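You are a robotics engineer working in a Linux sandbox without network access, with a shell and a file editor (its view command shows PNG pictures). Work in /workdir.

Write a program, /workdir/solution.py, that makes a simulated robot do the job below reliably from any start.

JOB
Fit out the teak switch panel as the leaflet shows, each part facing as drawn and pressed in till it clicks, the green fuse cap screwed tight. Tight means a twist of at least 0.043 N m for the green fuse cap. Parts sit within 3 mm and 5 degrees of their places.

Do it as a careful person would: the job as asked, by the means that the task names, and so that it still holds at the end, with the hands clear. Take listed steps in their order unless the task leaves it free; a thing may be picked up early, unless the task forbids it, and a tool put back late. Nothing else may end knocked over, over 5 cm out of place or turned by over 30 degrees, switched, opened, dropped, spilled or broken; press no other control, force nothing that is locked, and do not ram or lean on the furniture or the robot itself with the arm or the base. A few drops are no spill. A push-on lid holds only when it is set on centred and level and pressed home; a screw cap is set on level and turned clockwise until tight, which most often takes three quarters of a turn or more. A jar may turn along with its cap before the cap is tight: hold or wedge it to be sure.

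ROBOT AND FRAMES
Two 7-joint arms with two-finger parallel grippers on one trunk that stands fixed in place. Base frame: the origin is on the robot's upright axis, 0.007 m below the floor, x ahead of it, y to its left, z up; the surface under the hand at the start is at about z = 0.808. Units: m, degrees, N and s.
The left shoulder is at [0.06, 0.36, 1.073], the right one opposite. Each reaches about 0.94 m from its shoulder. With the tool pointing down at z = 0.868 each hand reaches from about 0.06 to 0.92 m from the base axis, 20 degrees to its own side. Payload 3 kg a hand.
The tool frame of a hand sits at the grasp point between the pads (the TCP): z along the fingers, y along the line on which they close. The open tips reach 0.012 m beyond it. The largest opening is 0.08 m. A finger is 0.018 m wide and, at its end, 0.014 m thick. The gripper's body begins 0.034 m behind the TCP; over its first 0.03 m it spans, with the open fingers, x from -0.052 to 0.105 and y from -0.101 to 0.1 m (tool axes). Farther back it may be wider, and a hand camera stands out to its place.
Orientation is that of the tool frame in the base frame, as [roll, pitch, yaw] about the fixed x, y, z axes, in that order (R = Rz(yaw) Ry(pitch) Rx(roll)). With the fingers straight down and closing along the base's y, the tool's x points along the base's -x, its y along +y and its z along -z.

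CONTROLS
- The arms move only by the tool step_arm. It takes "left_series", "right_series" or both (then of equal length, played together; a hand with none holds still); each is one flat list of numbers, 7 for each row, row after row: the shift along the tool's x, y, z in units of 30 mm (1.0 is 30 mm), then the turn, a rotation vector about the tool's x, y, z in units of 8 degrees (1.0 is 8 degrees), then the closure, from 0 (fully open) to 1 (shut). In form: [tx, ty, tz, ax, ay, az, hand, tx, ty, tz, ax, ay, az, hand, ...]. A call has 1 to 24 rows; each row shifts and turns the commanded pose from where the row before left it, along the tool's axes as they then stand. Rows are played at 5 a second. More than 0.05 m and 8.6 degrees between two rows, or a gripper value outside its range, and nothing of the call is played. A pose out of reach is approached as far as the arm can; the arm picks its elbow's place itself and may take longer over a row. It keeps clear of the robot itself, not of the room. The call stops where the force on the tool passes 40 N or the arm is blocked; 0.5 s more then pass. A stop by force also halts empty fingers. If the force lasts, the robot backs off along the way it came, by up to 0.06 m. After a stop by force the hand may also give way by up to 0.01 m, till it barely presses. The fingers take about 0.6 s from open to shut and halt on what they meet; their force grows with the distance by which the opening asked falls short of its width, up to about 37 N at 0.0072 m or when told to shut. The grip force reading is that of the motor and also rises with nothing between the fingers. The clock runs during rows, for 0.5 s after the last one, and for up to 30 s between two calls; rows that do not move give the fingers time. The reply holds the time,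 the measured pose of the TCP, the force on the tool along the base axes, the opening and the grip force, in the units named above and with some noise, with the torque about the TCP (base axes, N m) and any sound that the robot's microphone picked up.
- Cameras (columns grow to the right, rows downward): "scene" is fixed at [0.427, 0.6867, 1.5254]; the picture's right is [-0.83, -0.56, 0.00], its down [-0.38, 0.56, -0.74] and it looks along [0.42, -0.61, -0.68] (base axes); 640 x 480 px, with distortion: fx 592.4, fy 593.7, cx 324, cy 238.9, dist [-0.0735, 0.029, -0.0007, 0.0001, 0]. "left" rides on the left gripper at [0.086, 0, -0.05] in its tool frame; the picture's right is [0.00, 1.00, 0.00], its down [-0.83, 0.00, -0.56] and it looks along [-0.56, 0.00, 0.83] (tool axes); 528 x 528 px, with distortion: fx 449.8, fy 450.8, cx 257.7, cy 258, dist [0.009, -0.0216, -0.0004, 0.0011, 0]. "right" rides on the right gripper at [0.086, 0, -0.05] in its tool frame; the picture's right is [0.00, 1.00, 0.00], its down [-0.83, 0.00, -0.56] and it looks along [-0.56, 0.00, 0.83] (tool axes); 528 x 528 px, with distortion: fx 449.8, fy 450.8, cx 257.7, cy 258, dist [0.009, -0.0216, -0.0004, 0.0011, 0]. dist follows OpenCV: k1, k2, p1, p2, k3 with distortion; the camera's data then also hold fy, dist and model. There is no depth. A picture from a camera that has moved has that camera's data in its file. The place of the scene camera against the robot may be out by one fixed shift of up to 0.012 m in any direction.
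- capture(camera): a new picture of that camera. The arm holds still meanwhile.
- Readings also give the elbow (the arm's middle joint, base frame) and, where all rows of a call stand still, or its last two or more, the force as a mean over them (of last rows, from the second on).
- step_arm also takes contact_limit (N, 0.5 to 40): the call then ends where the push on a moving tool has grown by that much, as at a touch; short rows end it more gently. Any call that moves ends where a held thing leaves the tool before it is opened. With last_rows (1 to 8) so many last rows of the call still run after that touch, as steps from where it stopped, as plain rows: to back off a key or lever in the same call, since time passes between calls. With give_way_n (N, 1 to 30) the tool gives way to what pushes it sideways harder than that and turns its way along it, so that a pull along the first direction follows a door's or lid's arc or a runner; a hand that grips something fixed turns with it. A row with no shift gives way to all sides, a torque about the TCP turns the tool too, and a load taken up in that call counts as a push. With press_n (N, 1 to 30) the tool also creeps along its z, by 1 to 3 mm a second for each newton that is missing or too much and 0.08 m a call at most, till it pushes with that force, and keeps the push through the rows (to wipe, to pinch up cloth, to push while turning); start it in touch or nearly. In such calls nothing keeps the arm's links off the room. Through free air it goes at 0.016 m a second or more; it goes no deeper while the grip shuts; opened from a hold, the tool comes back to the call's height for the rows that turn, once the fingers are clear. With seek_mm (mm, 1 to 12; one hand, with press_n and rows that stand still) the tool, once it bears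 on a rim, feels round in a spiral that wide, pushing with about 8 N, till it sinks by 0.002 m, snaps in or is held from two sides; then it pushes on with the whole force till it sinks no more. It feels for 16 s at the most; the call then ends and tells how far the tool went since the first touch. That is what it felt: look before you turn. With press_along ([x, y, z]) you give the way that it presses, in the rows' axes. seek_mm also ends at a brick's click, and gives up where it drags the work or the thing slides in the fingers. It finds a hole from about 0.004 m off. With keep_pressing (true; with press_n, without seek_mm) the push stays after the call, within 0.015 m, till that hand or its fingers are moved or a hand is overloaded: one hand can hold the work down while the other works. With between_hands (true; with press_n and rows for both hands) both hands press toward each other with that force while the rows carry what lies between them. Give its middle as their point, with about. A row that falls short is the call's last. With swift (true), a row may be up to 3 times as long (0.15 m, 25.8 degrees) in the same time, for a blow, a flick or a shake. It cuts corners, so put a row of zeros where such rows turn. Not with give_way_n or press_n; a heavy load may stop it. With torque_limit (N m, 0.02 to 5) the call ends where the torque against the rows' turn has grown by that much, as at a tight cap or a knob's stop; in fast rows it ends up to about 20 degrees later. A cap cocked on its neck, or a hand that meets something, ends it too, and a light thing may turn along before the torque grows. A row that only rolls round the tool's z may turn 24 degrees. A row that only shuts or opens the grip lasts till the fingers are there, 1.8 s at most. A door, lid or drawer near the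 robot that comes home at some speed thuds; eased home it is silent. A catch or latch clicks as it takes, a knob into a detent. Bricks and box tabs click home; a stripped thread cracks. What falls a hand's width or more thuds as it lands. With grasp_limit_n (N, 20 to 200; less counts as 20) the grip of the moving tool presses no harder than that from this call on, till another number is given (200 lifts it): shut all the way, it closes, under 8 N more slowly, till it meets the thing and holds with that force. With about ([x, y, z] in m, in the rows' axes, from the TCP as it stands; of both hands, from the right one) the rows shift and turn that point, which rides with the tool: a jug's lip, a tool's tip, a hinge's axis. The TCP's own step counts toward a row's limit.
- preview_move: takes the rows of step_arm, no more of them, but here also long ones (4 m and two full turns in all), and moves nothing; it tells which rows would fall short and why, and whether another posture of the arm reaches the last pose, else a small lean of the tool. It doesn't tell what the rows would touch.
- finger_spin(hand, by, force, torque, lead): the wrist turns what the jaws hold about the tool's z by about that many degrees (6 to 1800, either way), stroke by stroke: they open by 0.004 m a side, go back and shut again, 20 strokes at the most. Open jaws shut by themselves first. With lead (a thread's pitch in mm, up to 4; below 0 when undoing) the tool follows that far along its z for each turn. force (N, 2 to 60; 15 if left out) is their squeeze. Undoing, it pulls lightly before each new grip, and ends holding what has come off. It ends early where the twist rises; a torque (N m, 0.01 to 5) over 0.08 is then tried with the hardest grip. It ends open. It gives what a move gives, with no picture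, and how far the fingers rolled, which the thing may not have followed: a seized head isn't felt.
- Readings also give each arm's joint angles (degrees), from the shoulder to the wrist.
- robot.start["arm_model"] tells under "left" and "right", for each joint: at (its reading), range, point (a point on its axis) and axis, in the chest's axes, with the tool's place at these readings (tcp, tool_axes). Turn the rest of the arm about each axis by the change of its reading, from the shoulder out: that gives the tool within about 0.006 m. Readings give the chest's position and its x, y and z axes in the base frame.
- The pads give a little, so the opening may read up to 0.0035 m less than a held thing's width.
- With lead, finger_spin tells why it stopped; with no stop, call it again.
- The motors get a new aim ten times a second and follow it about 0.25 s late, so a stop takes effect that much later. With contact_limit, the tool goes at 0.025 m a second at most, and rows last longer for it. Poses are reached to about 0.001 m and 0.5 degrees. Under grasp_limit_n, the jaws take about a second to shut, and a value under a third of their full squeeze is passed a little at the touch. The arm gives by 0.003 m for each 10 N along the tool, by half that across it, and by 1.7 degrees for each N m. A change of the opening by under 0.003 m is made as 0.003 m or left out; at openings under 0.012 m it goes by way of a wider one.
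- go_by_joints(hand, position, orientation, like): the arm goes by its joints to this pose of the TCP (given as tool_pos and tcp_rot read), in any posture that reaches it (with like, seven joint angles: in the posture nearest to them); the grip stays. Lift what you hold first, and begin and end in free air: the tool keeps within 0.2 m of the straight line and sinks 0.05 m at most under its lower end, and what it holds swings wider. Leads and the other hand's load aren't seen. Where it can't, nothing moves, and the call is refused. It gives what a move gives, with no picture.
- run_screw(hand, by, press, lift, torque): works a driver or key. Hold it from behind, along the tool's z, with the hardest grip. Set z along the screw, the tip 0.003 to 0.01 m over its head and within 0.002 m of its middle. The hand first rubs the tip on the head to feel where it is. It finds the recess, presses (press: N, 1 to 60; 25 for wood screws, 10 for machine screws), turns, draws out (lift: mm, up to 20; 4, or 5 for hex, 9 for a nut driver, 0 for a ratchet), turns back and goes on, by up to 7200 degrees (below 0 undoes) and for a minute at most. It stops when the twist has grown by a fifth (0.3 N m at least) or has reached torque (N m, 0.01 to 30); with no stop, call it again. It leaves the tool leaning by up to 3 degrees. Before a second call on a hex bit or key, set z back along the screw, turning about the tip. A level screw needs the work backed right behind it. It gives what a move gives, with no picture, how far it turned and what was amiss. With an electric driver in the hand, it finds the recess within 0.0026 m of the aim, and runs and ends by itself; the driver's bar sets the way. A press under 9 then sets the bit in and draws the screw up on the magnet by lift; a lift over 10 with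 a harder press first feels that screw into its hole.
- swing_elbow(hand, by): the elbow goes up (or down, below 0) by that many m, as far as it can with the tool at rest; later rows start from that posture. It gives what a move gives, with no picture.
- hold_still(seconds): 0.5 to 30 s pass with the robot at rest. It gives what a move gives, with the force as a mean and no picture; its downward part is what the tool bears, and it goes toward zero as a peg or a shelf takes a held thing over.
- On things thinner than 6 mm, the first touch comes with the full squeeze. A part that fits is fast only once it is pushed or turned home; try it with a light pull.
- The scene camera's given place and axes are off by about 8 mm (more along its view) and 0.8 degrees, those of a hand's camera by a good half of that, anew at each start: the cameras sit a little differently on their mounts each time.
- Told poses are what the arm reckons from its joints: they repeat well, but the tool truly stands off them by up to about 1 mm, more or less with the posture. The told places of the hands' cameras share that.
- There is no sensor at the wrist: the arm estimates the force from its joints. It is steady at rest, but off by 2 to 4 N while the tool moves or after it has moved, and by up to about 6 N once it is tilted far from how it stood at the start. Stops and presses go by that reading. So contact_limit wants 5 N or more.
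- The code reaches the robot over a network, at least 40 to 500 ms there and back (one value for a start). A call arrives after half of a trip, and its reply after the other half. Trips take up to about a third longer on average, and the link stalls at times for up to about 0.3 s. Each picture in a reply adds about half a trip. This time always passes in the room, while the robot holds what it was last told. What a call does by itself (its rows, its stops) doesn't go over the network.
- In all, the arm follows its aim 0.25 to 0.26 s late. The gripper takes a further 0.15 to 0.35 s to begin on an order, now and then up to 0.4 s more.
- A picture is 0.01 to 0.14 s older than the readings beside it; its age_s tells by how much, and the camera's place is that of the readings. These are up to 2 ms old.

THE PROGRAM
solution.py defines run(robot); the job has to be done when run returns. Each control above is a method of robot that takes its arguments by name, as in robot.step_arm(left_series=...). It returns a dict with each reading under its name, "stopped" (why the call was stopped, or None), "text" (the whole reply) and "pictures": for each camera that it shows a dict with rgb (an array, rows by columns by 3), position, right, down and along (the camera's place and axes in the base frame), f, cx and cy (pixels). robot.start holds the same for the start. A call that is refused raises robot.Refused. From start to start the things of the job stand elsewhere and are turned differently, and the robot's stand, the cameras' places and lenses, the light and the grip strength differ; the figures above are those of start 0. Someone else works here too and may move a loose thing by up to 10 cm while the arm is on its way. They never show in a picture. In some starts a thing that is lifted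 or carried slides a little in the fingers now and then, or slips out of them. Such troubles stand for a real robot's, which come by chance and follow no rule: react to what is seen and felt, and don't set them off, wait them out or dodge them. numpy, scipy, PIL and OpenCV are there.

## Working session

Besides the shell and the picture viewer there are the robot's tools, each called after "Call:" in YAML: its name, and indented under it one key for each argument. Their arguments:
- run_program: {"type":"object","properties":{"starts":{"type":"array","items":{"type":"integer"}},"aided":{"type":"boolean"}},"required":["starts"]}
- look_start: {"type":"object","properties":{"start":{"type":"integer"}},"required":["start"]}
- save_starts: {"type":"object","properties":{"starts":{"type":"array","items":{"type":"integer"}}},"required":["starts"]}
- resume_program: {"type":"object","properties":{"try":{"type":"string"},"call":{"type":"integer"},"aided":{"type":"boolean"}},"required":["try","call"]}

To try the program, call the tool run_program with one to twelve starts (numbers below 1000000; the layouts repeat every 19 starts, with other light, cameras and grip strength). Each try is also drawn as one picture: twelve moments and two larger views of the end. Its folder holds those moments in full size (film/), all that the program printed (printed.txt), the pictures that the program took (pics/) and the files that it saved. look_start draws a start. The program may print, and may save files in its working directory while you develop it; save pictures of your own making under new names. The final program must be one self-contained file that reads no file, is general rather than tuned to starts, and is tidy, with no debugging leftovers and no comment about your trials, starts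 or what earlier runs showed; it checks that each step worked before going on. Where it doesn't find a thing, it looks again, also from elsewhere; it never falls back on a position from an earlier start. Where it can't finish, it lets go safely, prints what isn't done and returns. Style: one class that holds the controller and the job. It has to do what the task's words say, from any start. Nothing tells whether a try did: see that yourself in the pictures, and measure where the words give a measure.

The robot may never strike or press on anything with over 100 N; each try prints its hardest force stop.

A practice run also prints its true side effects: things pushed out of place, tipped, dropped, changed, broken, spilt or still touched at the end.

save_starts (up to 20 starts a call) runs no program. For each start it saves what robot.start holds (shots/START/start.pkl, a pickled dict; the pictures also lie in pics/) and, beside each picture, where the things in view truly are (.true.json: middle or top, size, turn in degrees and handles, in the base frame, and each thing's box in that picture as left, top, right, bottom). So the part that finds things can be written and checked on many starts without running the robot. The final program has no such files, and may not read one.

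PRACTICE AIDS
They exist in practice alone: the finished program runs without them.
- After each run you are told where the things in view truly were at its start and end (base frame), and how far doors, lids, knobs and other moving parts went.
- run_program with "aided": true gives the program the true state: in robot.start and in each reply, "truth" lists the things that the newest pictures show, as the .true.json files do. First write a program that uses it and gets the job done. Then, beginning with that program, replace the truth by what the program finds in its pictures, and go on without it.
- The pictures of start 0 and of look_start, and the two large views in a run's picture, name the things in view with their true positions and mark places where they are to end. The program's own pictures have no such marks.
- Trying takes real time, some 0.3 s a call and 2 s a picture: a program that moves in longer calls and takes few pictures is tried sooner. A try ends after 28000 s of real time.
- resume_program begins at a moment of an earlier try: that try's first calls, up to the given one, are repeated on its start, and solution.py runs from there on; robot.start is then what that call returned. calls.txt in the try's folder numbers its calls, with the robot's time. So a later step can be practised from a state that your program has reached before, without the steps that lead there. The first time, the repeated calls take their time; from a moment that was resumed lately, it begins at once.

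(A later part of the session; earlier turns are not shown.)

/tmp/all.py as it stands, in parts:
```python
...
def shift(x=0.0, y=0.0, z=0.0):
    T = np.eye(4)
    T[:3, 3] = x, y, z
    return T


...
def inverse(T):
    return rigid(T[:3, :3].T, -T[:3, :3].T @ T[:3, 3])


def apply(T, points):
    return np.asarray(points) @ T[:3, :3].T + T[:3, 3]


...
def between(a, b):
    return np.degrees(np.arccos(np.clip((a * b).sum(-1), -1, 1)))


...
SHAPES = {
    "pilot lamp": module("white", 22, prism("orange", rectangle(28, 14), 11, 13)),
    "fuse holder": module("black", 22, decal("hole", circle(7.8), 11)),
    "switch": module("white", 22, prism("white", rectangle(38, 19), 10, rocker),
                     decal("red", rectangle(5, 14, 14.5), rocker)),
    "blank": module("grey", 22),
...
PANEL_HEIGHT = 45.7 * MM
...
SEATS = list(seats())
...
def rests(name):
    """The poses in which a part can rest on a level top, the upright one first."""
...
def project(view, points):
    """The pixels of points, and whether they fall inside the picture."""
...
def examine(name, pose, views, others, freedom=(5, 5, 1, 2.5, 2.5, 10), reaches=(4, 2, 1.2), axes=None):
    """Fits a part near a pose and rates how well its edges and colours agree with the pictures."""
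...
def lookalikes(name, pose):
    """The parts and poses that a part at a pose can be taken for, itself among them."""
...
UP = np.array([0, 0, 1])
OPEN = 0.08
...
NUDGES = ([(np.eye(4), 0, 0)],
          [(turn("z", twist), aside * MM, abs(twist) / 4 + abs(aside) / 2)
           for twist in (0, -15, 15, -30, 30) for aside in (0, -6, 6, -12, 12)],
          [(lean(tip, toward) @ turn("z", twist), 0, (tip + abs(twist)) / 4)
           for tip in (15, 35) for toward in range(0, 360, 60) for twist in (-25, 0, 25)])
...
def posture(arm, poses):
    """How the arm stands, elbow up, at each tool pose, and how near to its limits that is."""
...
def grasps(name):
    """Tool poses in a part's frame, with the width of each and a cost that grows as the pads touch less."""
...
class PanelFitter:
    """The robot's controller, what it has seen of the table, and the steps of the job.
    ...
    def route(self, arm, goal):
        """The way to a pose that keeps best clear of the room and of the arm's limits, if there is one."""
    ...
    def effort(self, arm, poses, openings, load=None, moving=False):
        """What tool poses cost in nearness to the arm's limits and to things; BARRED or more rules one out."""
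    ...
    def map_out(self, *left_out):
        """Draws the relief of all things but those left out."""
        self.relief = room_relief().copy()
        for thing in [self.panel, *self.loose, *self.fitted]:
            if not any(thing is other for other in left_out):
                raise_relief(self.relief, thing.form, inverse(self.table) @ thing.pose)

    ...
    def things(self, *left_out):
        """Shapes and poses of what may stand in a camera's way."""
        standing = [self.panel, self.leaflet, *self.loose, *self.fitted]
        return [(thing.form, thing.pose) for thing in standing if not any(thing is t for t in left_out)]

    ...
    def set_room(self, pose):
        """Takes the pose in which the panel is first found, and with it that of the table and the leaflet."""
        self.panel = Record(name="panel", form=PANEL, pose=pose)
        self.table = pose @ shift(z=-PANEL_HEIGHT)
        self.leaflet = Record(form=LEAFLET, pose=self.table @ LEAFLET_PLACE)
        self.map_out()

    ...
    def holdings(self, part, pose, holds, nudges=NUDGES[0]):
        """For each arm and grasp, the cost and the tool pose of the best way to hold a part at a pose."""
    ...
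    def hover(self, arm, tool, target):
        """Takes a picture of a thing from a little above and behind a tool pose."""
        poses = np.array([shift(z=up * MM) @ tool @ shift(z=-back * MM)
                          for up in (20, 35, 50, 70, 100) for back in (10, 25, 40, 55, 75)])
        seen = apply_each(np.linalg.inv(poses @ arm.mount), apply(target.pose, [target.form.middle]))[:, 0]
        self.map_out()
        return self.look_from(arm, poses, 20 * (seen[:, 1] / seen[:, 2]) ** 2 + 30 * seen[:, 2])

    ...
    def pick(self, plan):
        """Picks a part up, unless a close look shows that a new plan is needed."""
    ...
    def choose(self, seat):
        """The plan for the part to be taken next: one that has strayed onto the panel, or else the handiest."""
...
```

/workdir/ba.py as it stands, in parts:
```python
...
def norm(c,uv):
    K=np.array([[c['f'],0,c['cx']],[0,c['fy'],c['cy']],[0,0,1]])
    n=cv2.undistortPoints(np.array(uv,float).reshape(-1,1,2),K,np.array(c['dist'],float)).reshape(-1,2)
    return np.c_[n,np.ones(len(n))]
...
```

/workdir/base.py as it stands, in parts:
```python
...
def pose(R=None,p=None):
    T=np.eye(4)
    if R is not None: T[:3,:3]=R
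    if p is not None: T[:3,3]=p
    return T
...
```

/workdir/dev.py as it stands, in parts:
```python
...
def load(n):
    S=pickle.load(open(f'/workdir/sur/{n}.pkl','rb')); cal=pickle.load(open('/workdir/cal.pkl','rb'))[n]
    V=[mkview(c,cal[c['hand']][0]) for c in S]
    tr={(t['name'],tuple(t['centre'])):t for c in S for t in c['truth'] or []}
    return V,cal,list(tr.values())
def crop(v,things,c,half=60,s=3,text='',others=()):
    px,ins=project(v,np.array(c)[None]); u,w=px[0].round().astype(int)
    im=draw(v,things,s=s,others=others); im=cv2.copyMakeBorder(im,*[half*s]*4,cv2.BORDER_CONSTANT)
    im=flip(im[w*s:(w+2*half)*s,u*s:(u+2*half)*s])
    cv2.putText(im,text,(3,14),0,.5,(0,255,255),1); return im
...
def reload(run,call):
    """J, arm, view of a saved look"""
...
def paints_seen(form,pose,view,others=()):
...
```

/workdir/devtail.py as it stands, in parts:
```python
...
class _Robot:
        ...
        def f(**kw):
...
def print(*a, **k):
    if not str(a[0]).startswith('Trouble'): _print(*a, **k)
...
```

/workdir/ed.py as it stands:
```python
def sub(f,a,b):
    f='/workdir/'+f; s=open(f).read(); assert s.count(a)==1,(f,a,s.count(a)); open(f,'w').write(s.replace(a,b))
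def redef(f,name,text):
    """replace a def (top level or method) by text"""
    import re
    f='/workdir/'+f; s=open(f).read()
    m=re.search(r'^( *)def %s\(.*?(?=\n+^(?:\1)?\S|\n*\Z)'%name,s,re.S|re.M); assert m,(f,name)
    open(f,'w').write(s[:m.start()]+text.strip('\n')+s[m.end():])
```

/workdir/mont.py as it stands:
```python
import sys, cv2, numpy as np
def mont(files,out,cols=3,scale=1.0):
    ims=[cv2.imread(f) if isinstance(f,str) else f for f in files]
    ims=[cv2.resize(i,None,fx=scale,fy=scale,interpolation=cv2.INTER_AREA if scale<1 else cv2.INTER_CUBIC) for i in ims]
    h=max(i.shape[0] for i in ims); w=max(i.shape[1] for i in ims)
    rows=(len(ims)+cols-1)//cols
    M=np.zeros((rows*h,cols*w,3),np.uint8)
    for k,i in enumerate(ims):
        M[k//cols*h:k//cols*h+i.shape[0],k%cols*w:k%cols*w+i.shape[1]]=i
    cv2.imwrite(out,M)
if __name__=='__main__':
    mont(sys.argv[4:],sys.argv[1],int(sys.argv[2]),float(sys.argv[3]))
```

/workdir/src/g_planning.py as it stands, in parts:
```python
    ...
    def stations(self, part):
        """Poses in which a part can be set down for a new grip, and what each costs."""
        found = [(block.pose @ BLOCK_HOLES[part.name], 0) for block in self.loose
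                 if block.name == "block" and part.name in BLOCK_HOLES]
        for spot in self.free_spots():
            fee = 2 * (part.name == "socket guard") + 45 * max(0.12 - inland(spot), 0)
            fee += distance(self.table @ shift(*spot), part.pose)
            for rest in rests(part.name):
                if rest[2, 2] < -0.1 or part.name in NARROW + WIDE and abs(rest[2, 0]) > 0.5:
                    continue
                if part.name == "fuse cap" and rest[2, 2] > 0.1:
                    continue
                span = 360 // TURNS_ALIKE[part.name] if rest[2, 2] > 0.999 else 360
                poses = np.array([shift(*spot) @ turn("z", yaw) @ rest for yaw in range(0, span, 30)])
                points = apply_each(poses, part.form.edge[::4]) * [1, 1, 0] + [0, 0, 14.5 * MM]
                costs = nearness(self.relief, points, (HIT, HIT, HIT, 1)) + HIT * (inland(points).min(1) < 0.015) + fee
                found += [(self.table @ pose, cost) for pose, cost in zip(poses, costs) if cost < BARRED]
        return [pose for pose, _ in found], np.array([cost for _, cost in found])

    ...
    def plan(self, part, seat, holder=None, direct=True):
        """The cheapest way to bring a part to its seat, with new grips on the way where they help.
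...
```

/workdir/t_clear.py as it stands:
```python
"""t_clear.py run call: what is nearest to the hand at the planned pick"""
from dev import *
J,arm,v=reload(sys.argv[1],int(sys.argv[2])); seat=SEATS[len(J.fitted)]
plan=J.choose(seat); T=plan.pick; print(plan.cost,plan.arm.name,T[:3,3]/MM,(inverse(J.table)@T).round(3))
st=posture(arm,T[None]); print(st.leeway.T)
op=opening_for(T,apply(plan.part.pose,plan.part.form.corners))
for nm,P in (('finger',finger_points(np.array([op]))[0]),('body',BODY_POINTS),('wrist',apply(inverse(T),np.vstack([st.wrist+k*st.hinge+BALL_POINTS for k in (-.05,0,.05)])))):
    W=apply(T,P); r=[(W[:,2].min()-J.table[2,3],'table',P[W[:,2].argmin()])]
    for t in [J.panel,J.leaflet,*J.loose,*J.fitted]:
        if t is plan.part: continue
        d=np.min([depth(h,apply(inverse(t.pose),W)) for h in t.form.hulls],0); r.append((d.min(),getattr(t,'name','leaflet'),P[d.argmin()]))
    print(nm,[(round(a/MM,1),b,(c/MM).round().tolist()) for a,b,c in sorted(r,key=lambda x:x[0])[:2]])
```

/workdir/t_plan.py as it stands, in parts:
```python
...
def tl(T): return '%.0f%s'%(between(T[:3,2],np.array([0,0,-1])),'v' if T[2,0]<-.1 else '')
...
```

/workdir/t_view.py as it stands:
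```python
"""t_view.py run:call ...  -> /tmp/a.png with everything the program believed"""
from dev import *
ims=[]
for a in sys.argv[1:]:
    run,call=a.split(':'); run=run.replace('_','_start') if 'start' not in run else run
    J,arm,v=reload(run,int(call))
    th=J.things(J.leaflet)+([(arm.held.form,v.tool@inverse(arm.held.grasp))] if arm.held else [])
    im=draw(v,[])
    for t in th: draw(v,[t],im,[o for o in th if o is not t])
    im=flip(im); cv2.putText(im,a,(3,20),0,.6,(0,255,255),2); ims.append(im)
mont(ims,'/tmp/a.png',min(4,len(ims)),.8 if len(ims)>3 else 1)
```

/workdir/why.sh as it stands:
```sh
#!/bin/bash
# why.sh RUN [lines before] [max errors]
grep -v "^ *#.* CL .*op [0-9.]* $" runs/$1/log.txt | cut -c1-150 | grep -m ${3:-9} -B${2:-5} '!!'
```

View /tmp/a.png

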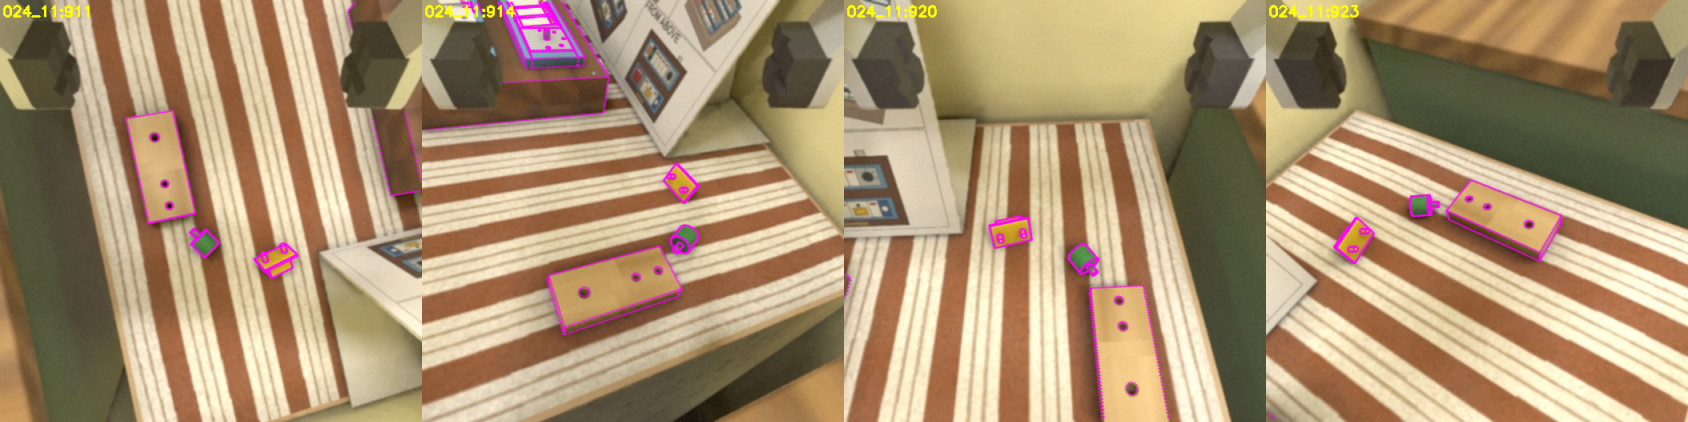

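```bash
cd /workdir && cat > t_x.py <<'E'
from dev import *
J,arm,v=reload('024_start11',926); seat=SEATS[len(J.fitted)]
part=[p for p in J.loose if p.name==seat.name][0]
print(part.pose, inverse(J.table)@part.pose, np.linalg.norm(part.pose[:3,3]-J.arms[0].shoulder))
for r in rests(part.name): print(r[2])
J.map_out(part)
holds,widths,faults=grasps(part.name); print(len(holds))
for n in NUDGES:
    p,t=J.holdings(part,part.pose,holds,n); print(np.isfinite(p).sum(1), (p+faults).min())
    for k in np.argsort((p+faults)[0])[:5]: print('  ',(p+faults)[0,k],widths[k],between(-holds[k,:3,2],UP),between(t[0,k,:3,2],-UP))
E
python t_x.py; python t_plan.py 11 16
```

```text
[[-0.42  -0.195  0.886  0.861]
 [-0.073  0.981  0.181 -0.306]
 [-0.905  0.011 -0.426  0.812]
 [ 0.     0.     0.     1.   ]] [[-0.418 -0.216  0.882  0.125]
 [-0.083  0.976  0.2   -0.253]
 [-0.905  0.011 -0.426  0.011]
 [ 0.     0.     0.     1.   ]] 0.8446511578039289
[0.    0.    1.    0.008]
[-0.666  0.     0.746  0.007]
[-0.     0.873  0.488  0.014]
[-0.926  0.    -0.379  0.011]
[-0.    -0.926 -0.379  0.016]
[-0.     0.    -1.     0.015]
1530
[91  0] 3.232791974316683
   3.232791974316683 0.0212 130.0 14.792064210984638
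   3.559397868159075 0.0212 130.0 14.792064210984638
   3.9574824271292783 0.032 130.0 14.792064210984638
   4.002954316761361 0.032 130.0 14.792064210984638
   4.111945292849821 0.032 140.0 24.786732226668494
[106   0] 3.232791974316683
   3.232791974316683 0.0212 130.0 14.792064210984638
   3.559397868159075 0.0212 130.0 14.792064210984638
   3.9574824271292783 0.032 130.0 14.792064210984638
   4.002954316761361 0.032 130.0 14.792064210984638
   4.111945292849821 0.032 140.0 24.786732226668494
[235   0] 7.753168653142552
   7.753168653142552 0.0212 130.0 29.579357764441625
   7.790735064084499 0.032 150.0 20.332916383169138
   7.959676288659024 0.032 140.0 10.625331442418709
   7.973842270073439 0.032 140.0 10.625331442418709
   8.011924294391525 0.032 140.0 10.625331442418709
11 84s: pilot  12 r45/54:6>5 r45/54:30v>55 | fuse h 1 r45/54:20>20 | switch 3 r45/54:54v>30 | switch 7 l45/54:30v>55 r45/54:0>0 | switch 10 r45/54:2>5 r45/54:50v>35 | switch 9 l45/54:29>55v r45/54:0>0 | regula 2 l45/54:31>30 | main s 0 r45/54:10>10 | blank 7 l45/54:5>5 l45/54:35v>50 | switch 8 l45/61:54v>30 l45/54:0>0 | socket 0 r45/54:1>0 | switch 16!!! r36/45:21v>21v r45/54:50v>35 at [ 161. -322.] | bell p 6 l45/54:50>35v l45/54:35>35 | cover  3 r60/69:0>0 | cover  3 l60/69:0>0 | socket inf!!! at [ 125. -253.] | knob 4 l26/35:38>40 | fuse c 15!!! r18/27:10v>10v r18/27:50v>40 at [  93. -316.]
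16 69s: pilot  6 r45/54:34v>50 | fuse h 1 r45/54:30>30 | switch 7 l45/54:29>55v l45/54:0>0 | switch 1 r45/54:20>20 | switch 1 l45/54:0>0 | switch 7 l45/54:29>55v l45/54:30>30 | regula 0 r45/54:0>0 | main s 0 r45/54:1>0 | blank 5 l45/54:49>35v l45/54:0>0 | switch 9 l45/60:55v>35 | socket 0 r45/54:1>0 | switch 9 l45/54:34v>50 l45/54:0>0 | bell p 3 r45/54:50v>35 | cover  3 r60/69:0>0 | cover  3 l60/69:10>10 | socket 2 r21/41:19v>20 | knob 3 l26/35:31>35 | fuse c 21!!! r23/32:16v>15 l18/27:40v>50 at [ 197. -329.]
```

```bash
cd /workdir && python - <<'E'
from ed import *
sub('src/g_planning.py','rest[2, 2] < -0.1 or','rest[2, 2] < -0.5 or')
E
cat > t_x.py <<'E'
from dev import *
from t_plan import tl
J,arm,v=reload('024_start11',926); seat=SEATS[len(J.fitted)]
p=[p for p in J.loose if p.name==seat.name][0]
for k in range(4):
    t=time.time(); r=J.plan(p,seat); print(r.cost,r.width,tl(r.pick),tl(r.place@r.grasp),r.final,(inverse(J.table)@r.place)[:3,3],r.place[2],time.time()-t)
    if r.final: break
    p.pose=r.place
E
python t_x.py; grep -A14 "seat 2 switch" runs/024_start11/log.txt | cut -c1-260; grep -n "40 N\|passed" runs/024_start1[13]/log.txt | cut -c1-250
```

```text
19.481732864573758 0.0212 15 18 False [-0.065 -0.283  0.011] [ 0.926  0.    -0.379  0.812] 2.4432454109191895
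8.586737028823126 0.0212 52v 60 True [-0.046 -0.023  0.057] [ 0.    -0.     1.     0.858] 1.9784555435180664
== seat 2 switch #226 cpu 92
  pick #226 right switch [ -90.8 -247.6   11. ] cost 2.7 w 45/54 54v > 30 final tcp [ 0.  -5.1  7.3]
  !! pick #230 the right arm does not get to where it has to look 
 joints [6.0, 0.3, -31.8, 115.2, 0.3, 64.2, -1.0] [-4.9, 0.0, -20.7, 115.2, -0.1, 64.8, -0.3]
  #250 swing_elbow l [ 46.  33. -40.  91.  23.  61.  62.] [ 42.  31. -35.  91.  19.  60.  64.] moved 0.3 
  #271 swing_elbow r [ 34.  22. -33. 104.  15.  52.  46.] [ 17.  19. -14. 105.   6.  51.  52.] moved 0.4 
 survey: missing {}  #275 cpu 132
  pick #275 right switch [ -90.9 -247.9   11.2] cost 4.0 w 45/54 34v > 50 final tcp [-0.  -7.1 11.4]
   #278 swing_elbow r [ 54.  36. -57. 132. -65. -18.  94.] [ 50.  30. -46. 139. -28. -14.  56.] moved 0.9 
   review #279 switch [ 0.7 -0.2 -0.4 -0.6  0.   0.2] sup 0.62 col 0.85 
   #281  r CL [ 635.8 -293.   820.3] F [-0.8  1.5  2.2] op 54.1 
   hold #284 [-0.  -0.1 -0.1 -0.1  0.   0.1] sup 0.57 op 44.3 
   hold #288 [-0.  -0.  -0.  -0.1 -0.   0. ] sup 0.63 op 44.3 
   sight panel [0.25, -0.09, -0.23, -0.04, 0.02, -0.01] sup 0.16 n 614
   insert #288 50
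runs/024_start11/log.txt:144:  #421  r  [784.4 -58.3 873.7] F [-1.3  1.3  4.3] op 0.0 heard: snap stopped in row 2 (right hand): the force on the tool passed its limit at 40 N (the readings are from after the stop); the commanded pose is now the meas
runs/024_start13/log.txt:385:   #899  r  [ 637.5 -325.6  826.6] F [-1.3  1.3  2. ] op 11.1 stopped in row 1 (right hand): the force on the tool passed its limit at 40 N (the readings are from after the stop); the commanded pose is now the measured on
```

```bash
cd /workdir && cat >> dev.py <<'E'
def restate(run,seat):
    st=pickle.load(open(f'/workdir/runs/{run}/s{seat:02d}.pkl','rb'))
    J=PanelFitter.__new__(PanelFitter); J.sounds=''; J.chance=np.random.default_rng(0); J.balks=0
    fat=lambda x: Record(**x,form=SHAPES[x['name']])
    J.loose=[fat(x) for x in st['loose']]; J.fitted=[fat(x) for x in st['fitted']]
    J.arms=[Record(**dict(a,held=a['held'] and fat(a['held']))) for a in st['arms']]
    J.set_room(st['table'] @ shift(z=PANEL_HEIGHT)); J.panel.pose = st['panel']; J.map_out()
    return J
E
cat > t_x.py <<'E'
from dev import *
J=restate('024_start11',2); plan=J.choose(SEATS[2]); arm=plan.arm
print(plan.cost, posture(arm,plan.pick[None]).leeway.T, posture(arm,plan.pick[None]).spin)
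def tt(arm,goal):
    print('goal',goal[:3,3],posture(arm,goal[None]).leeway.T,J.effort(arm,goal[None],np.array([OPEN]),moving=True),len(J.route(arm,goal))); arm.mishaps.append(goal); return False
J.try_travel=tt
try: J.hover(arm,plan.pick,plan.part)
except RuntimeError as e: print(e)
E
python t_x.py; sed -n 226,231p runs/024_start11/calls.txt | cut -c1-200; sed -n 378,392p runs/024_start13/log.txt | cut -c1-220
```

```text
2.674202982462046 [[9.852 0.886 0.051 0.249]] [-150.521]
goal [ 0.631 -0.293  0.859] [[10.43   0.734  0.115  0.116]] [1.636] 0
goal [ 0.631 -0.293  0.859] [[10.43   0.734  0.115  0.116]] [1.636] 0
goal [ 0.631 -0.293  0.859] [[10.43   0.734  0.115  0.116]] [1.636] 0
the right arm does not get to where it has to look
226 417.7 s step_arm
227 427.9 s step_arm
228 430.7 s step_arm
229 432.3 s step_arm
230 433.8 s step_arm
231 434.9 s step_arm
  #887  l  [ 675.5 -101.   872.9] F [-4.1  1.4 10.9] op 50.0 
  #888  l  [ 675.  -100.6  871.8] F [-5.3  2.1 14.1] op 50.2 heard: snap
== seat 15 socket guard #889 cpu 350
  pick #889 right socket guard [ -52.5 -226.7    7.5] cost 0.7 w 11/31 1 > 0 final tcp [-0.  -3.5 15.3]
   #892 go_by_joints l [ 22.   0. -47. 115.   0.  65.  -1.] [ 22.   0. -47. 115.   0.  65.  -1.] moved 1.8 
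   review #896 socket guard [ 1.2 -0.2 -0.1 -0.8 -0.5  0.9] sup 0.52 col 0.82 
   #898  r CL [ 637.4 -325.9  825. ] F [-0.5  1.4  1.3] op 31.3 
   #899  r  [ 637.5 -325.6  826.6] F [-1.3  1.3  2. ] op 11.1 stopped in row 1 (right hand): the force on the tool passed its limit at 40 N (the readings are from after the stop); the commanded pose is now the measured o
   hold #901 [-0.2  0.  -0.2  0.  -0.  -0. ] sup 0.59 op 11.1 
   hold #906 [-0.1 -0.  -0.1 -0.   0.   0. ] sup 0.55 op 11.1 
   sight panel [0.16, 0.23, 0.32, 0.14, -0.06, 0.07] sup 0.30 n 1147
   insert #906 0
    #907  r CL [ 666.3 -124.   887.7] F [-0.2  1.4  1.2] op 11.1 
    steer #913 [ 666.6 -124.   887.8] [0.49, 0.19, -0.14, 0.21, 0.26, -0.37]
    #914  r CL [ 666.9 -123.3  877. ] F [-2.6  2.4  2.1] op 11.1 
```

```bash
cd /workdir && ./why.sh 024_start14 7 3 | cut -c1-170; echo; grep -n "seat 17" -A48 runs/024_start14/log.txt | cut -c1-230
```

```text
   review #147 fuse holder [ 0.3 -0.9 -0.6  0.2 -0.4 -0.1] sup 0.73 col 0.92 
   hold #152 [-0.1  0.1 -0.   0.1 -0.  -0. ] sup 0.65 op 45.0 
   hold #155 [-0.   0.1  0.   0.  -0.1  0. ] sup 0.61 op 45.0 
   put #155 [ -69.7 -295.7   11. ] up 0.1 5
  pick #158 right fuse holder [ -69.7 -295.5   11.1] cost 2.6 w 45/54 35v > 50 final tcp [ 0.   7.1 11.4]
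   review #162 fuse holder [ 0.1  0.   0.1 -1.1 -0.   0.2] sup 0.79 col 0.90 
   #163  r  [ 625.3 -387.1  905.2] F [ 2.8  1.4 -1.2] op 53.9 stopped in row 6 (right hand): the force on the tool passed its limit at 54 N (the readi
  !! pick #163 the right arm was stopped: stopped in row 6 (right hand): the force on the tool passed its limit at 54 N (the readings are from after t
--
  #931  r  [ 756.3 -129.7  894.6] F [-1.8 -1.8 14.5] op 0.0 
  #932  r  [ 756.3 -129.8  894.4] F [-3.8 -2.3 19.3] op 0.0 
  #933  r  [ 755.8 -129.5  893.7] F [-1.9 -1.5 22.5] op 0.0 heard: snap
== seat 17 fuse cap #934 cpu 278
  pick #934 right fuse cap [  91.5 -145.7    8.6] cost 29.6 w 18/52 50 > 50 [ -76.1 -171.7    9. ] tcp [-0.  -6.  15.1]
   review #938 fuse cap [ 0.4  0.2  0.1 -0.1  0.1 -0.3] sup 0.53 col 0.74 ERR [ 3.1  6.1 -0.9] tilt -2
   #940  r CL [ 797.6 -229.3  836. ] F [-0.5 -1.1 -0.7] op 48.7 TOUCH9
  !! pick #941 the fingers met something over the fuse cap
  #983 swing_elbow l [ 49.  27. -41. 100.  20.  54.  47.] [ 43.  25. -33. 100.  15.  53.  50.] moved 0.2 
 survey: missing {}  #987 cpu 290
  pick #987 right fuse cap [  91.6 -145.6    8.3] cost 32.1 w 18/52 50 > 50 [ -76.1 -171.7    9. ] tcp [-0.  -6.  15.1]
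   review #992 fuse cap [ 0.4  0.2  0.2 -0.2  0.1 -0.3] sup 0.52 col 0.74 ERR [ 3.1  6.2 -1.1] tilt -1
   #994  r CL [ 797.6 -228.6  835.3] F [ 0.9 -0.9 -2.3] op 49.0 TOUCH9
  !! pick #995 the fingers met something over the fuse cap

429:== seat 17 fuse cap #934 cpu 278
430-  pick #934 right fuse cap [  91.5 -145.7    8.6] cost 29.6 w 18/52 50 > 50 [ -76.1 -171.7    9. ] tcp [-0.  -6.  15.1]
431-   review #938 fuse cap [ 0.4  0.2  0.1 -0.1  0.1 -0.3] sup 0.53 col 0.74 ERR [ 3.1  6.1 -0.9] tilt -2
432-   #940  r CL [ 797.6 -229.3  836. ] F [-0.5 -1.1 -0.7] op 48.7 TOUCH9
433-  !! pick #941 the fingers met something over the fuse cap
434-  #983 swing_elbow l [ 49.  27. -41. 100.  20.  54.  47.] [ 43.  25. -33. 100.  15.  53.  50.] moved 0.2 
435- survey: missing {}  #987 cpu 290
436-  pick #987 right fuse cap [  91.6 -145.6    8.3] cost 32.1 w 18/52 50 > 50 [ -76.1 -171.7    9. ] tcp [-0.  -6.  15.1]
437-   review #992 fuse cap [ 0.4  0.2  0.2 -0.2  0.1 -0.3] sup 0.52 col 0.74 ERR [ 3.1  6.2 -1.1] tilt -1
438-   #994  r CL [ 797.6 -228.6  835.3] F [ 0.9 -0.9 -2.3] op 49.0 TOUCH9
439-  !! pick #995 the fingers met something over the fuse cap
440-  #1036 swing_elbow l [ 32.  44. -34.  68.  24.  75.  -3.] [ 27.  42. -26.  68.  18.  74.  -0.] moved 0.1 
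441-  #1040 swing_elbow l [ 47.  26. -37. 100.  18.  54.  58.] [ 36.  23. -24. 100.  11.  52.  62.] moved 0.0 
442- survey: missing {}  #1044 cpu 302
443-  pick #1044 right fuse cap [  91.3 -145.8    8.7] cost 26.0 w 18/35 25v > 40 final tcp [ 0.   5.7 17.1]
444-   review #1048 fuse cap [ 0.9  0.1 -0.4 -0.3  0.3 -0.9] sup 0.68 col 0.67 ERR [ 3.4  5.9 -1.2] tilt -2
445-   #1051  r CL [ 791.7 -220.9  828.4] F [ 0.8 -1.8  2. ] op 31.6 
446-   SLID #1054 [-1.8  0.3  6.8 -0.5 -0.1 -0.2] sup 0.64 op 16.7 ERR [ 7.   7.6 -6.8] tilt -22
447-   hold #1058 [ 0.  0.  0. -0. -0. -0.] sup 0.62 op 16.7 ERR [  1.2  -1.  -12.2] tilt -149
448-   sight panel [0.0, -0.0, 0.58, -0.05, 0.1, 0.0] sup 0.20 n 1234
449-   insert #1058 40
450-    #1059  r CL [758.   -0.3 901.9] F [-1.2 -3.3 -0.3] op 16.7 
451-    steer #1065 [758.3  -0.6 901. ] [-0.18, 0.18, -0.04, 0.02, -0.11, -0.31]
452-    #1066  r CL [757.9  -0.5 890.6] F [-1.  -4.1  1.7] op 16.7 
453-  sight panel [-0.79, 0.31, 0.36, -0.08, 0.13, -0.09] sup 0.20 n 2025
454-  seated #1071 [-0.5  0.7  6.8 -2.9 -1.4  0. ] sup 0.39 col 0.41
455-  steer #1078 [766.3  -3.6 890. ] [0.13, -0.08, 0.56, -0.01, 0.09, 0.19]
456-  #1079 finger_spin r {'hand': 'right', 'by': 720, 'force': 15, 'torque': 0.065, 'lead': 1.5} [764.1  -5.6 891.8] F [ 0.5 -0.8  1.5] op 26.7 fingers rolled: 720.0 strokes: 5
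457-  #1080 finger_spin r {'hand': 'right', 'by': 720, 'force': 15, 'torque': 0.065, 'lead': 1.5} [763.9  -7.2 891.9] F [ 1.4 -3.1  0.5] op 27.9 fingers rolled: 720.0 strokes: 5
458-  #1081 finger_spin r {'hand': 'right', 'by': 720, 'force': 15, 'torque': 0.065, 'lead': 1.5} [764.2  -7.9 891. ] F [-1.7 -3.2  1. ] op 27.6 fingers rolled: 720.0 strokes: 5
459-  #1082 finger_spin r {'hand': 'right', 'by': 720, 'force': 15, 'torque': 0.065, 'lead': 1.5} [763.8  -7.2 892.1] F [ 0.7 -2.2  0.5] op 27.9 fingers rolled: 720.0 strokes: 5
460-  #1083 finger_spin r {'hand': 'right', 'by': 720, 'force': 15, 'torque': 0.065, 'lead': 1.5} [763.6  -9.7 892. ] F [ 0.9 -1.9  0.7] op 27.9 fingers rolled: 600.0 strokes: 4
461- !! screw #1083 the fuse cap did not screw down tight
462-  #1124 swing_elbow l [ 46.  30. -38.  94.  20.  59.  52.] [ 39.  28. -30.  94.  15.  58.  55.] moved 1.2 
463-  #1159 swing_elbow r [-19. -10.  42. 143. -93.  16. -53.] [-19. -10.  42. 143. -93.  16. -53.] moved 0.1 
464-  #1163 swing_elbow r [ -7.  42.  30.  70. -24.  68. -69.] [ -2.  40.  22.  70. -17.  66. -72.] moved 0.7 
465- survey: missing {'fuse cap': 1}  #1170 cpu 339
466- !! bring #1170 no fuse cap is in sight
467-  #1178 swing_elbow r [ -32.   13.   32.  121.  -29.   16. -143.] [ -32.   13.   32.  121.  -29.   16. -143.] moved 0.1 
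468-  #1185 swing_elbow r [ -6.   8.  30. 115.  -2.  63.   2.] [ -6.   8.  30. 115.  -2.  63.   2.] moved 0.3 
469-  #1204 swing_elbow l [ 36.  23. -34. 105.  19.  44. -78.] [ 27.  21. -23. 106.  12.  43. -73.] moved 0.9 
470-  #1214 swing_elbow l [ 48.  28. -39.  97.  20.  57.  61.] [ 40.  26. -30.  97.  14.  56.  64.] moved 0.6 
471-  #1245 swing_elbow r [-16.   9.  37. 117.  -6.  56. -57.] [-16.   9.  37. 117.  -6.  56. -57.] moved 0.0 
472-  #1249 swing_elbow r [-59. -38.  76. 147. -64. -12. -59.] [-59. -38.  76. 147. -64. -12. -59.] moved 0.2 
473-  #1253 swing_elbow r [-16.  50.  49.  67. -40.  73. -66.] [  0.  42.  20.  68. -17.  66. -76.] moved 0.5 
474- survey: missing {'fuse cap': 1}  #1260 cpu 362
475- !! bring #1260 no fuse cap is in sight
476-  #1291 swing_elbow l [ 34.  24. -32. 104.  17.  44. -78.] [ 22.  21. -18. 105.   9.  43. -73.] moved 0.5 
477-  #1301 swing_elbow l [ 42.  25. -31.  99.  15.  54.  59.] [ 27.  23. -14.  99.   5.  53.  64.] moved 0.5 
```

```bash
cd /workdir && cat t_ov.py; python t_clear.py 024_start14 162; python t_view.py 024_14:162 024_14:938 024_14:1048 024_14:1054 024_14:1058 024_14:1071
```

```text
"""t_ov.py RUN layout:call ... -> /tmp/a.png, crops of the saved overlays (hold: top part only)"""
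import sys,glob,cv2; from mont import mont
ims=[]
for a in sys.argv[2:]:
    n,c=a.split(':'); f=sorted(glob.glob(f'/workdir/runs/{sys.argv[1]}_start{n}/o{int(c):04d}_*.jpg'))[0]
    im=cv2.imread(f); im=im[:400,146:666].copy() if 'hold' in f else cv2.resize(im,(520,520),interpolation=cv2.INTER_AREA)
    cv2.putText(im,a,(3,20),0,.6,(0,255,255),2); ims.append(im)
mont(ims,'/tmp/a.png',min(4,len(ims)),.9)
2.63330670061763 right [ 624.088 -356.827  827.613] [[-0.003 -1.    -0.    -0.07 ]
 [-0.821  0.003  0.571 -0.306]
 [-0.571  0.002 -0.821  0.019]
 [ 0.     0.     0.     1.   ]]
[[8.569 1.758 1.979 2.339]]
finger [(np.float64(5.3), 'table', [7.0, -37.0, 12.0]), (np.float64(8.7), 'block', [10.0, -46.0, -11.0])]
body [(np.float64(0.5), 'table', [96.0, -14.0, -44.0]), (np.float64(22.2), 'block', [19.0, -101.0, -34.0])]
wrist [(np.float64(132.0), 'switch', [-24.0, 74.0, -158.0]), (np.float64(136.1), 'socket', [-28.0, 64.0, -162.0])]
```

View /tmp/a.png

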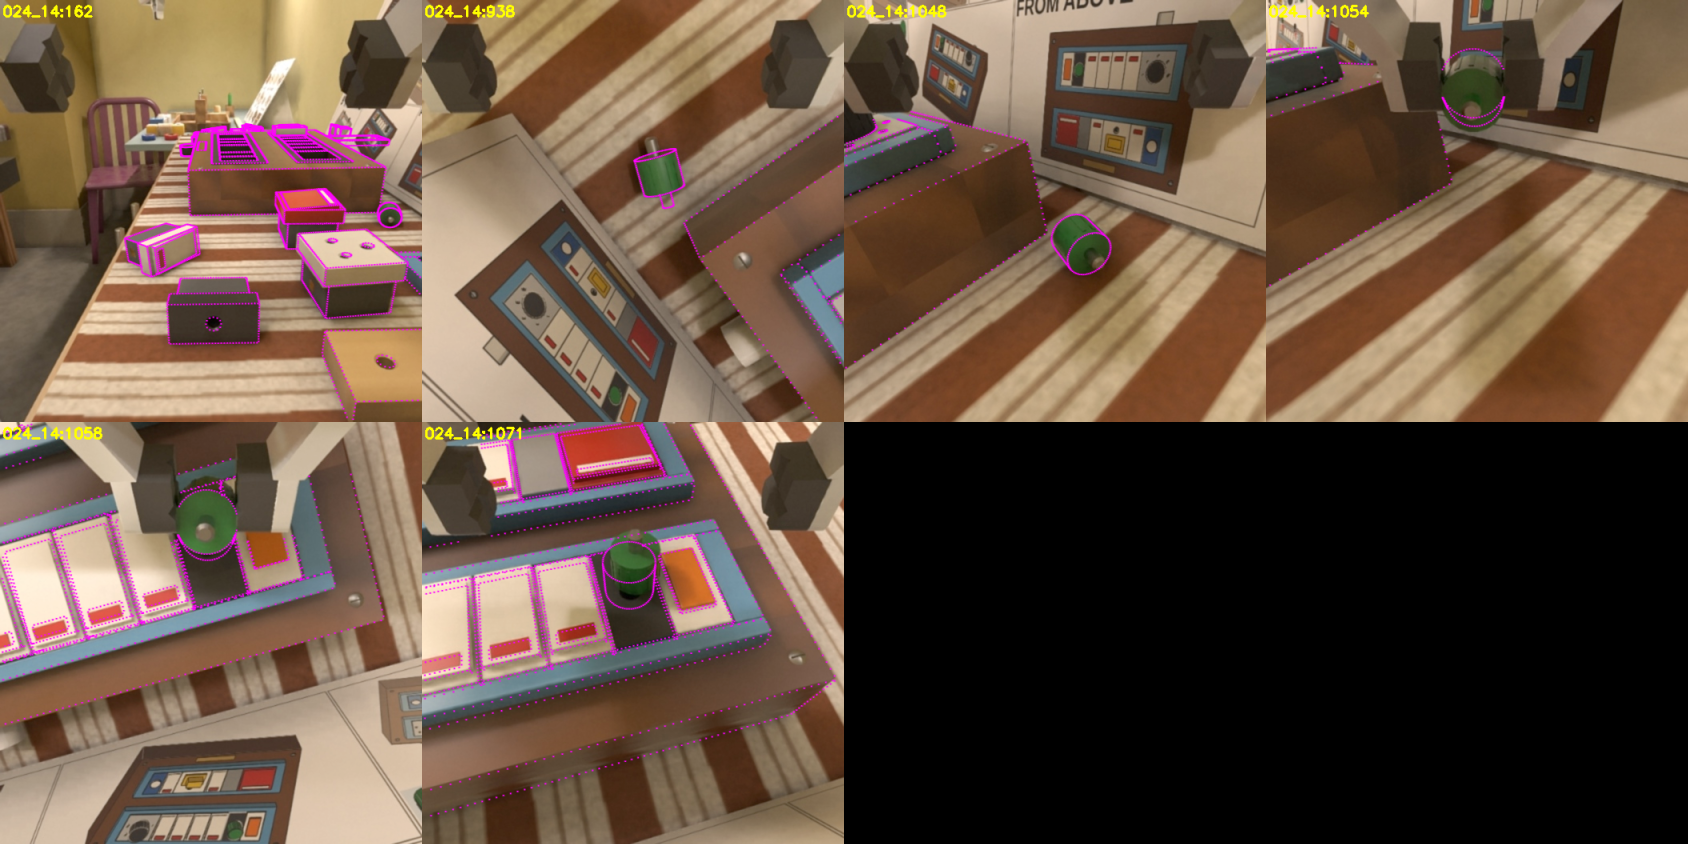

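```bash
cd /workdir && cat > t_x.py <<'E'
from dev import *
run='024_start14'
C=[k for k in (int(f[-8:-4]) for f in sorted(glob.glob(f'runs/{run}/v*.pkl')))]
def test(calls):
    J=reload(run,calls[-1])[0]; V=[reload(run,k)[2] for k in calls]
    p=[p for p in J.loose if p.name=='fuse cap'][0]; o=J.things(p)
    for n,pose in lookalikes(p.name,p.pose)[::6]:
        s=examine(n,pose,V,o,(2,2,1,2,2,8),(2,1.2)); print(calls[-1],'merit %.0f col %.2f sup %.2f sight %.0f'%(s.merit,s.colour,s.support,s.sight))
        for v in V:
            if project(v,pose[:3,3][None])[1][0]: paints_seen(Record(**vars(s.form)|{k:getattr(s.form,k)[s.form.dot_paint==5] for k in ('dot','dot_normal','dot_paint')}),s.pose,v,o)
test([k for k in C if 941<k<=987]); test([938]); test([1048])
E
python t_x.py
```

```text
987 merit 1560 col 0.64 sup 0.60 sight 1771
    steel [0. 0. 2.] 3 [-0.28 -0.03  0.  ] [-0.5  -0.03 -0.02] 0.32
    steel [ 1. -0.  2.] 3 [-0.33 -0.03 -0.  ] [-0.58 -0.02 -0.03] 0.31
    steel [-2.  1. -1.] 3 [-0.56  0.03 -0.07] [-1.1   0.04 -0.12] 0.59
    steel [-2.  1.  0.] 3 [-0.52  0.03 -0.07] [-1.1   0.04 -0.12] 0.62
    steel [-2.  1.  1.] 3 [-0.48  0.02 -0.07] [-0.8   0.   -0.07] 0.81
    steel [-1.  0.  2.] 3 [-0.47  0.03 -0.06] [-0.58 -0.02 -0.03] 0.78
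    steel [0. 0. 2.] 3 [-0.39  0.03 -0.04] [-0.5  -0.03 -0.02] 0.47
    steel [ 1. -0.  2.] 3 [-0.34  0.01 -0.06] [-0.58 -0.02 -0.03] 0.41
    steel [-2.  1.  0.] 3 [-0.78  0.   -0.11] [-1.1   0.04 -0.12] 0.78
    steel [-2.  1.  1.] 3 [-0.71 -0.   -0.07] [-0.8   0.   -0.07] 0.91
    steel [-1.  0.  2.] 3 [-0.6   0.03 -0.05] [-0.58 -0.02 -0.03] 0.53
    steel [0. 0. 2.] 3 [-0.5   0.04 -0.04] [-0.5  -0.03 -0.02] 0.3
    steel [ 1. -0.  2.] 3 [-0.63  0.07 -0.06] [-0.58 -0.02 -0.03] 0.53
987 merit 1499 col 0.62 sup 0.57 sight 1847
    steel [-2.  1.  1.] 4 [-0.99  0.01 -0.1 ] [-0.8   0.   -0.07] 0.11
    steel [-1. -2.  0.] 4 [-0.85  0.23 -0.11] [-1.09  0.04 -0.12] 0.4
    steel [-1.  0.  2.] 4 [-0.68 -0.04 -0.  ] [-0.58 -0.02 -0.03] 0.41
    steel [0. 0. 2.] 4 [-0.68 -0.05  0.01] [-0.5  -0.03 -0.02] 0.53
    steel [ 1. -0.  2.] 4 [-1.1  -0.05 -0.13] [-0.58 -0.02 -0.03] 0.1
    steel [ 2. -1.  1.] 4 [-1.41 -0.   -0.3 ] [-0.8   0.01 -0.07] -0.26
    steel [-2.  1.  1.] 4 [-1.51 -0.24 -0.32] [-0.8   0.   -0.07] -0.51
    steel [-1. -2.  0.] 4 [-0.9  -0.   -0.08] [-1.09  0.04 -0.12] 0.73
    steel [-1.  0.  2.] 4 [-1.45 -0.2  -0.19] [-0.58 -0.02 -0.03] -0.45
    steel [0. 0. 2.] 4 [-1.57 -0.21 -0.26] [-0.5  -0.03 -0.02] -0.53
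    steel [ 1. -0.  2.] 4 [-1.65 -0.26 -0.39] [-0.58 -0.02 -0.03] -0.93
    steel [ 2. -1.  1.] 4 [-1.52 -0.29 -0.42] [-0.8   0.01 -0.07] -0.93
    steel [-2.  1. -1.] 4 [-1.51  0.23 -0.3 ] [-1.1   0.04 -0.12] -0.38
    steel [-2.  1.  0.] 4 [-1.33  0.13 -0.19] [-1.1   0.04 -0.12] 0.41
    steel [-2.  1.  1.] 4 [-0.91  0.02 -0.03] [-0.8   0.   -0.07] 0.75
    steel [-1. -2.  0.] 4 [-0.49  0.08 -0.06] [-1.09  0.04 -0.12] 0.69
    steel [-1.  0.  2.] 4 [-0.43 -0.04  0.05] [-0.58 -0.02 -0.03] 0.53
    steel [0. 0. 2.] 4 [-0.71  0.03 -0.04] [-0.5  -0.03 -0.02] 0.09
    steel [ 1. -0.  2.] 4 [-0.88  0.1  -0.12] [-0.58 -0.02 -0.03] -0.48
    steel [-2.  1.  0.] 4 [-1.17 -0.16 -0.18] [-1.1   0.04 -0.12] 0.15
    steel [-2.  1.  1.] 4 [-1.12 -0.11 -0.1 ] [-0.8   0.   -0.07] 0.22
    steel [-1. -2.  0.] 4 [-0.61  0.1  -0.02] [-1.09  0.04 -0.12] 0.67
    steel [-1.  0.  2.] 4 [-0.83 -0.09  0.  ] [-0.58 -0.02 -0.03] 0.27
    steel [0. 0. 2.] 4 [-1.15 -0.12 -0.13] [-0.5  -0.03 -0.02] -0.19
    steel [ 1. -0.  2.] 4 [-1.43 -0.31 -0.42] [-0.58 -0.02 -0.03] -0.87
    steel [ 2. -1.  1.] 4 [-1.42 -0.39 -0.47] [-0.8   0.01 -0.07] -0.89
    steel [-2.  1.  0.] 4 [-1.36  0.21 -0.17] [-1.1   0.04 -0.12] 0.06
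    steel [-2.  1.  1.] 4 [-1.    0.05 -0.06] [-0.8   0.   -0.07] 0.58
    steel [-1. -2.  0.] 4 [-0.81  0.18 -0.07] [-1.09  0.04 -0.12] 0.6
    steel [-1.  0.  2.] 4 [-0.47 -0.05  0.05] [-0.58 -0.02 -0.03] 0.56
    steel [0. 0. 2.] 4 [-0.77  0.04 -0.04] [-0.5  -0.03 -0.02] 0.29
    steel [ 1. -0.  2.] 4 [-0.9   0.12 -0.12] [-0.58 -0.02 -0.03] -0.54
    steel [-1. -2.  0.] 4 [-0.85  0.18 -0.1 ] [-1.09  0.04 -0.12] 0.52
938 merit 257 col 0.74 sup 0.50 sight 272
    steel [-2.  1.  1.] 3 [-0.38 -0.    0.01] [-0.8   0.   -0.07] 0.82
    steel [-1.  0.  2.] 3 [-0.42  0.01  0.01] [-0.58 -0.02 -0.03] 0.75
    steel [0. 0. 2.] 3 [-0.64  0.05 -0.01] [-0.5  -0.03 -0.02] 0.46
    steel [ 1. -0.  2.] 3 [-0.67  0.04  0.01] [-0.58 -0.02 -0.03] 0.76
    steel [ 2. -1.  1.] 3 [-0.57  0.    0.02] [-0.8   0.01 -0.07] 0.83
938 merit 306 col 0.75 sup 0.57 sight 289
    steel [-2.  1.  1.] 4 [-1.09  0.17 -0.12] [-0.8   0.01 -0.07] -0.22
    steel [-1.  0.  2.] 4 [-0.66 -0.    0.03] [-0.58 -0.02 -0.03] 0.92
    steel [0. 0. 2.] 4 [-0.44 -0.02  0.05] [-0.5  -0.03 -0.02] 0.87
    steel [ 1. -0.  2.] 4 [-0.86  0.03 -0.11] [-0.58 -0.02 -0.03] 0.53
    steel [ 2. -1.  1.] 4 [-0.98  0.08 -0.11] [-0.8   0.   -0.07] 0.83
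1048 merit 360 col 0.65 sup 0.66 sight 340
1048 merit 318 col 0.60 sup 0.59 sight 354
    steel [-2.  1.  0.] 4 [-1.9  -0.39 -0.66] [-1.09  0.04 -0.12] -0.84
    steel [-2.  1.  1.] 4 [-1.87 -0.33 -0.53] [-0.79  0.   -0.07] -0.94
    steel [-1. -2.  0.] 4 [-1.09  0.12 -0.18] [-1.08  0.04 -0.12] 0.91
    steel [-1.  0.  2.] 4 [-1.59 -0.23 -0.28] [-0.58 -0.02 -0.03] -0.86
    steel [0. 0. 2.] 4 [-1.7  -0.27 -0.41] [-0.5  -0.03 -0.02] -0.97
    steel [ 1. -0.  2.] 4 [-1.8  -0.41 -0.59] [-0.58 -0.02 -0.03] -0.95
```

```bash
cd /workdir && cat > t_x.py <<'E'
from dev import *
run='024_start14'
C=[k for k in (int(f[-8:-4]) for f in sorted(glob.glob(f'runs/{run}/v*.pkl')))]
ims=[]
def test(calls,half,s):
    J=reload(run,calls[-1])[0]; V=[reload(run,k)[2] for k in calls]
    p=[p for p in J.loose if p.name=='fuse cap'][0]; o=J.things(p)
    n,pose=lookalikes(p.name,p.pose)[6]
    r=examine(n,pose,V,o,(2,2,1,2,2,8),(2,1.2)); print(r.pose[2])
    for v in V:
        if project(v,pose[:3,3][None])[1][0]:
            ims.append(crop(v,[(r.form,r.pose)],apply(r.pose,r.form.middle),half,s)); ims.append(crop(v,[],apply(r.pose,r.form.middle),half,s))
test([k for k in C if 941<k<=987],30,8); test([938],60,4); test([1048],60,4)
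mont(ims,'/tmp/a.png',6,1)
E
python t_x.py
```

```text
[ 1.    -0.002 -0.011  0.817]
[ 1.     0.002 -0.006  0.818]
[ 0.999 -0.013 -0.034  0.817]
```

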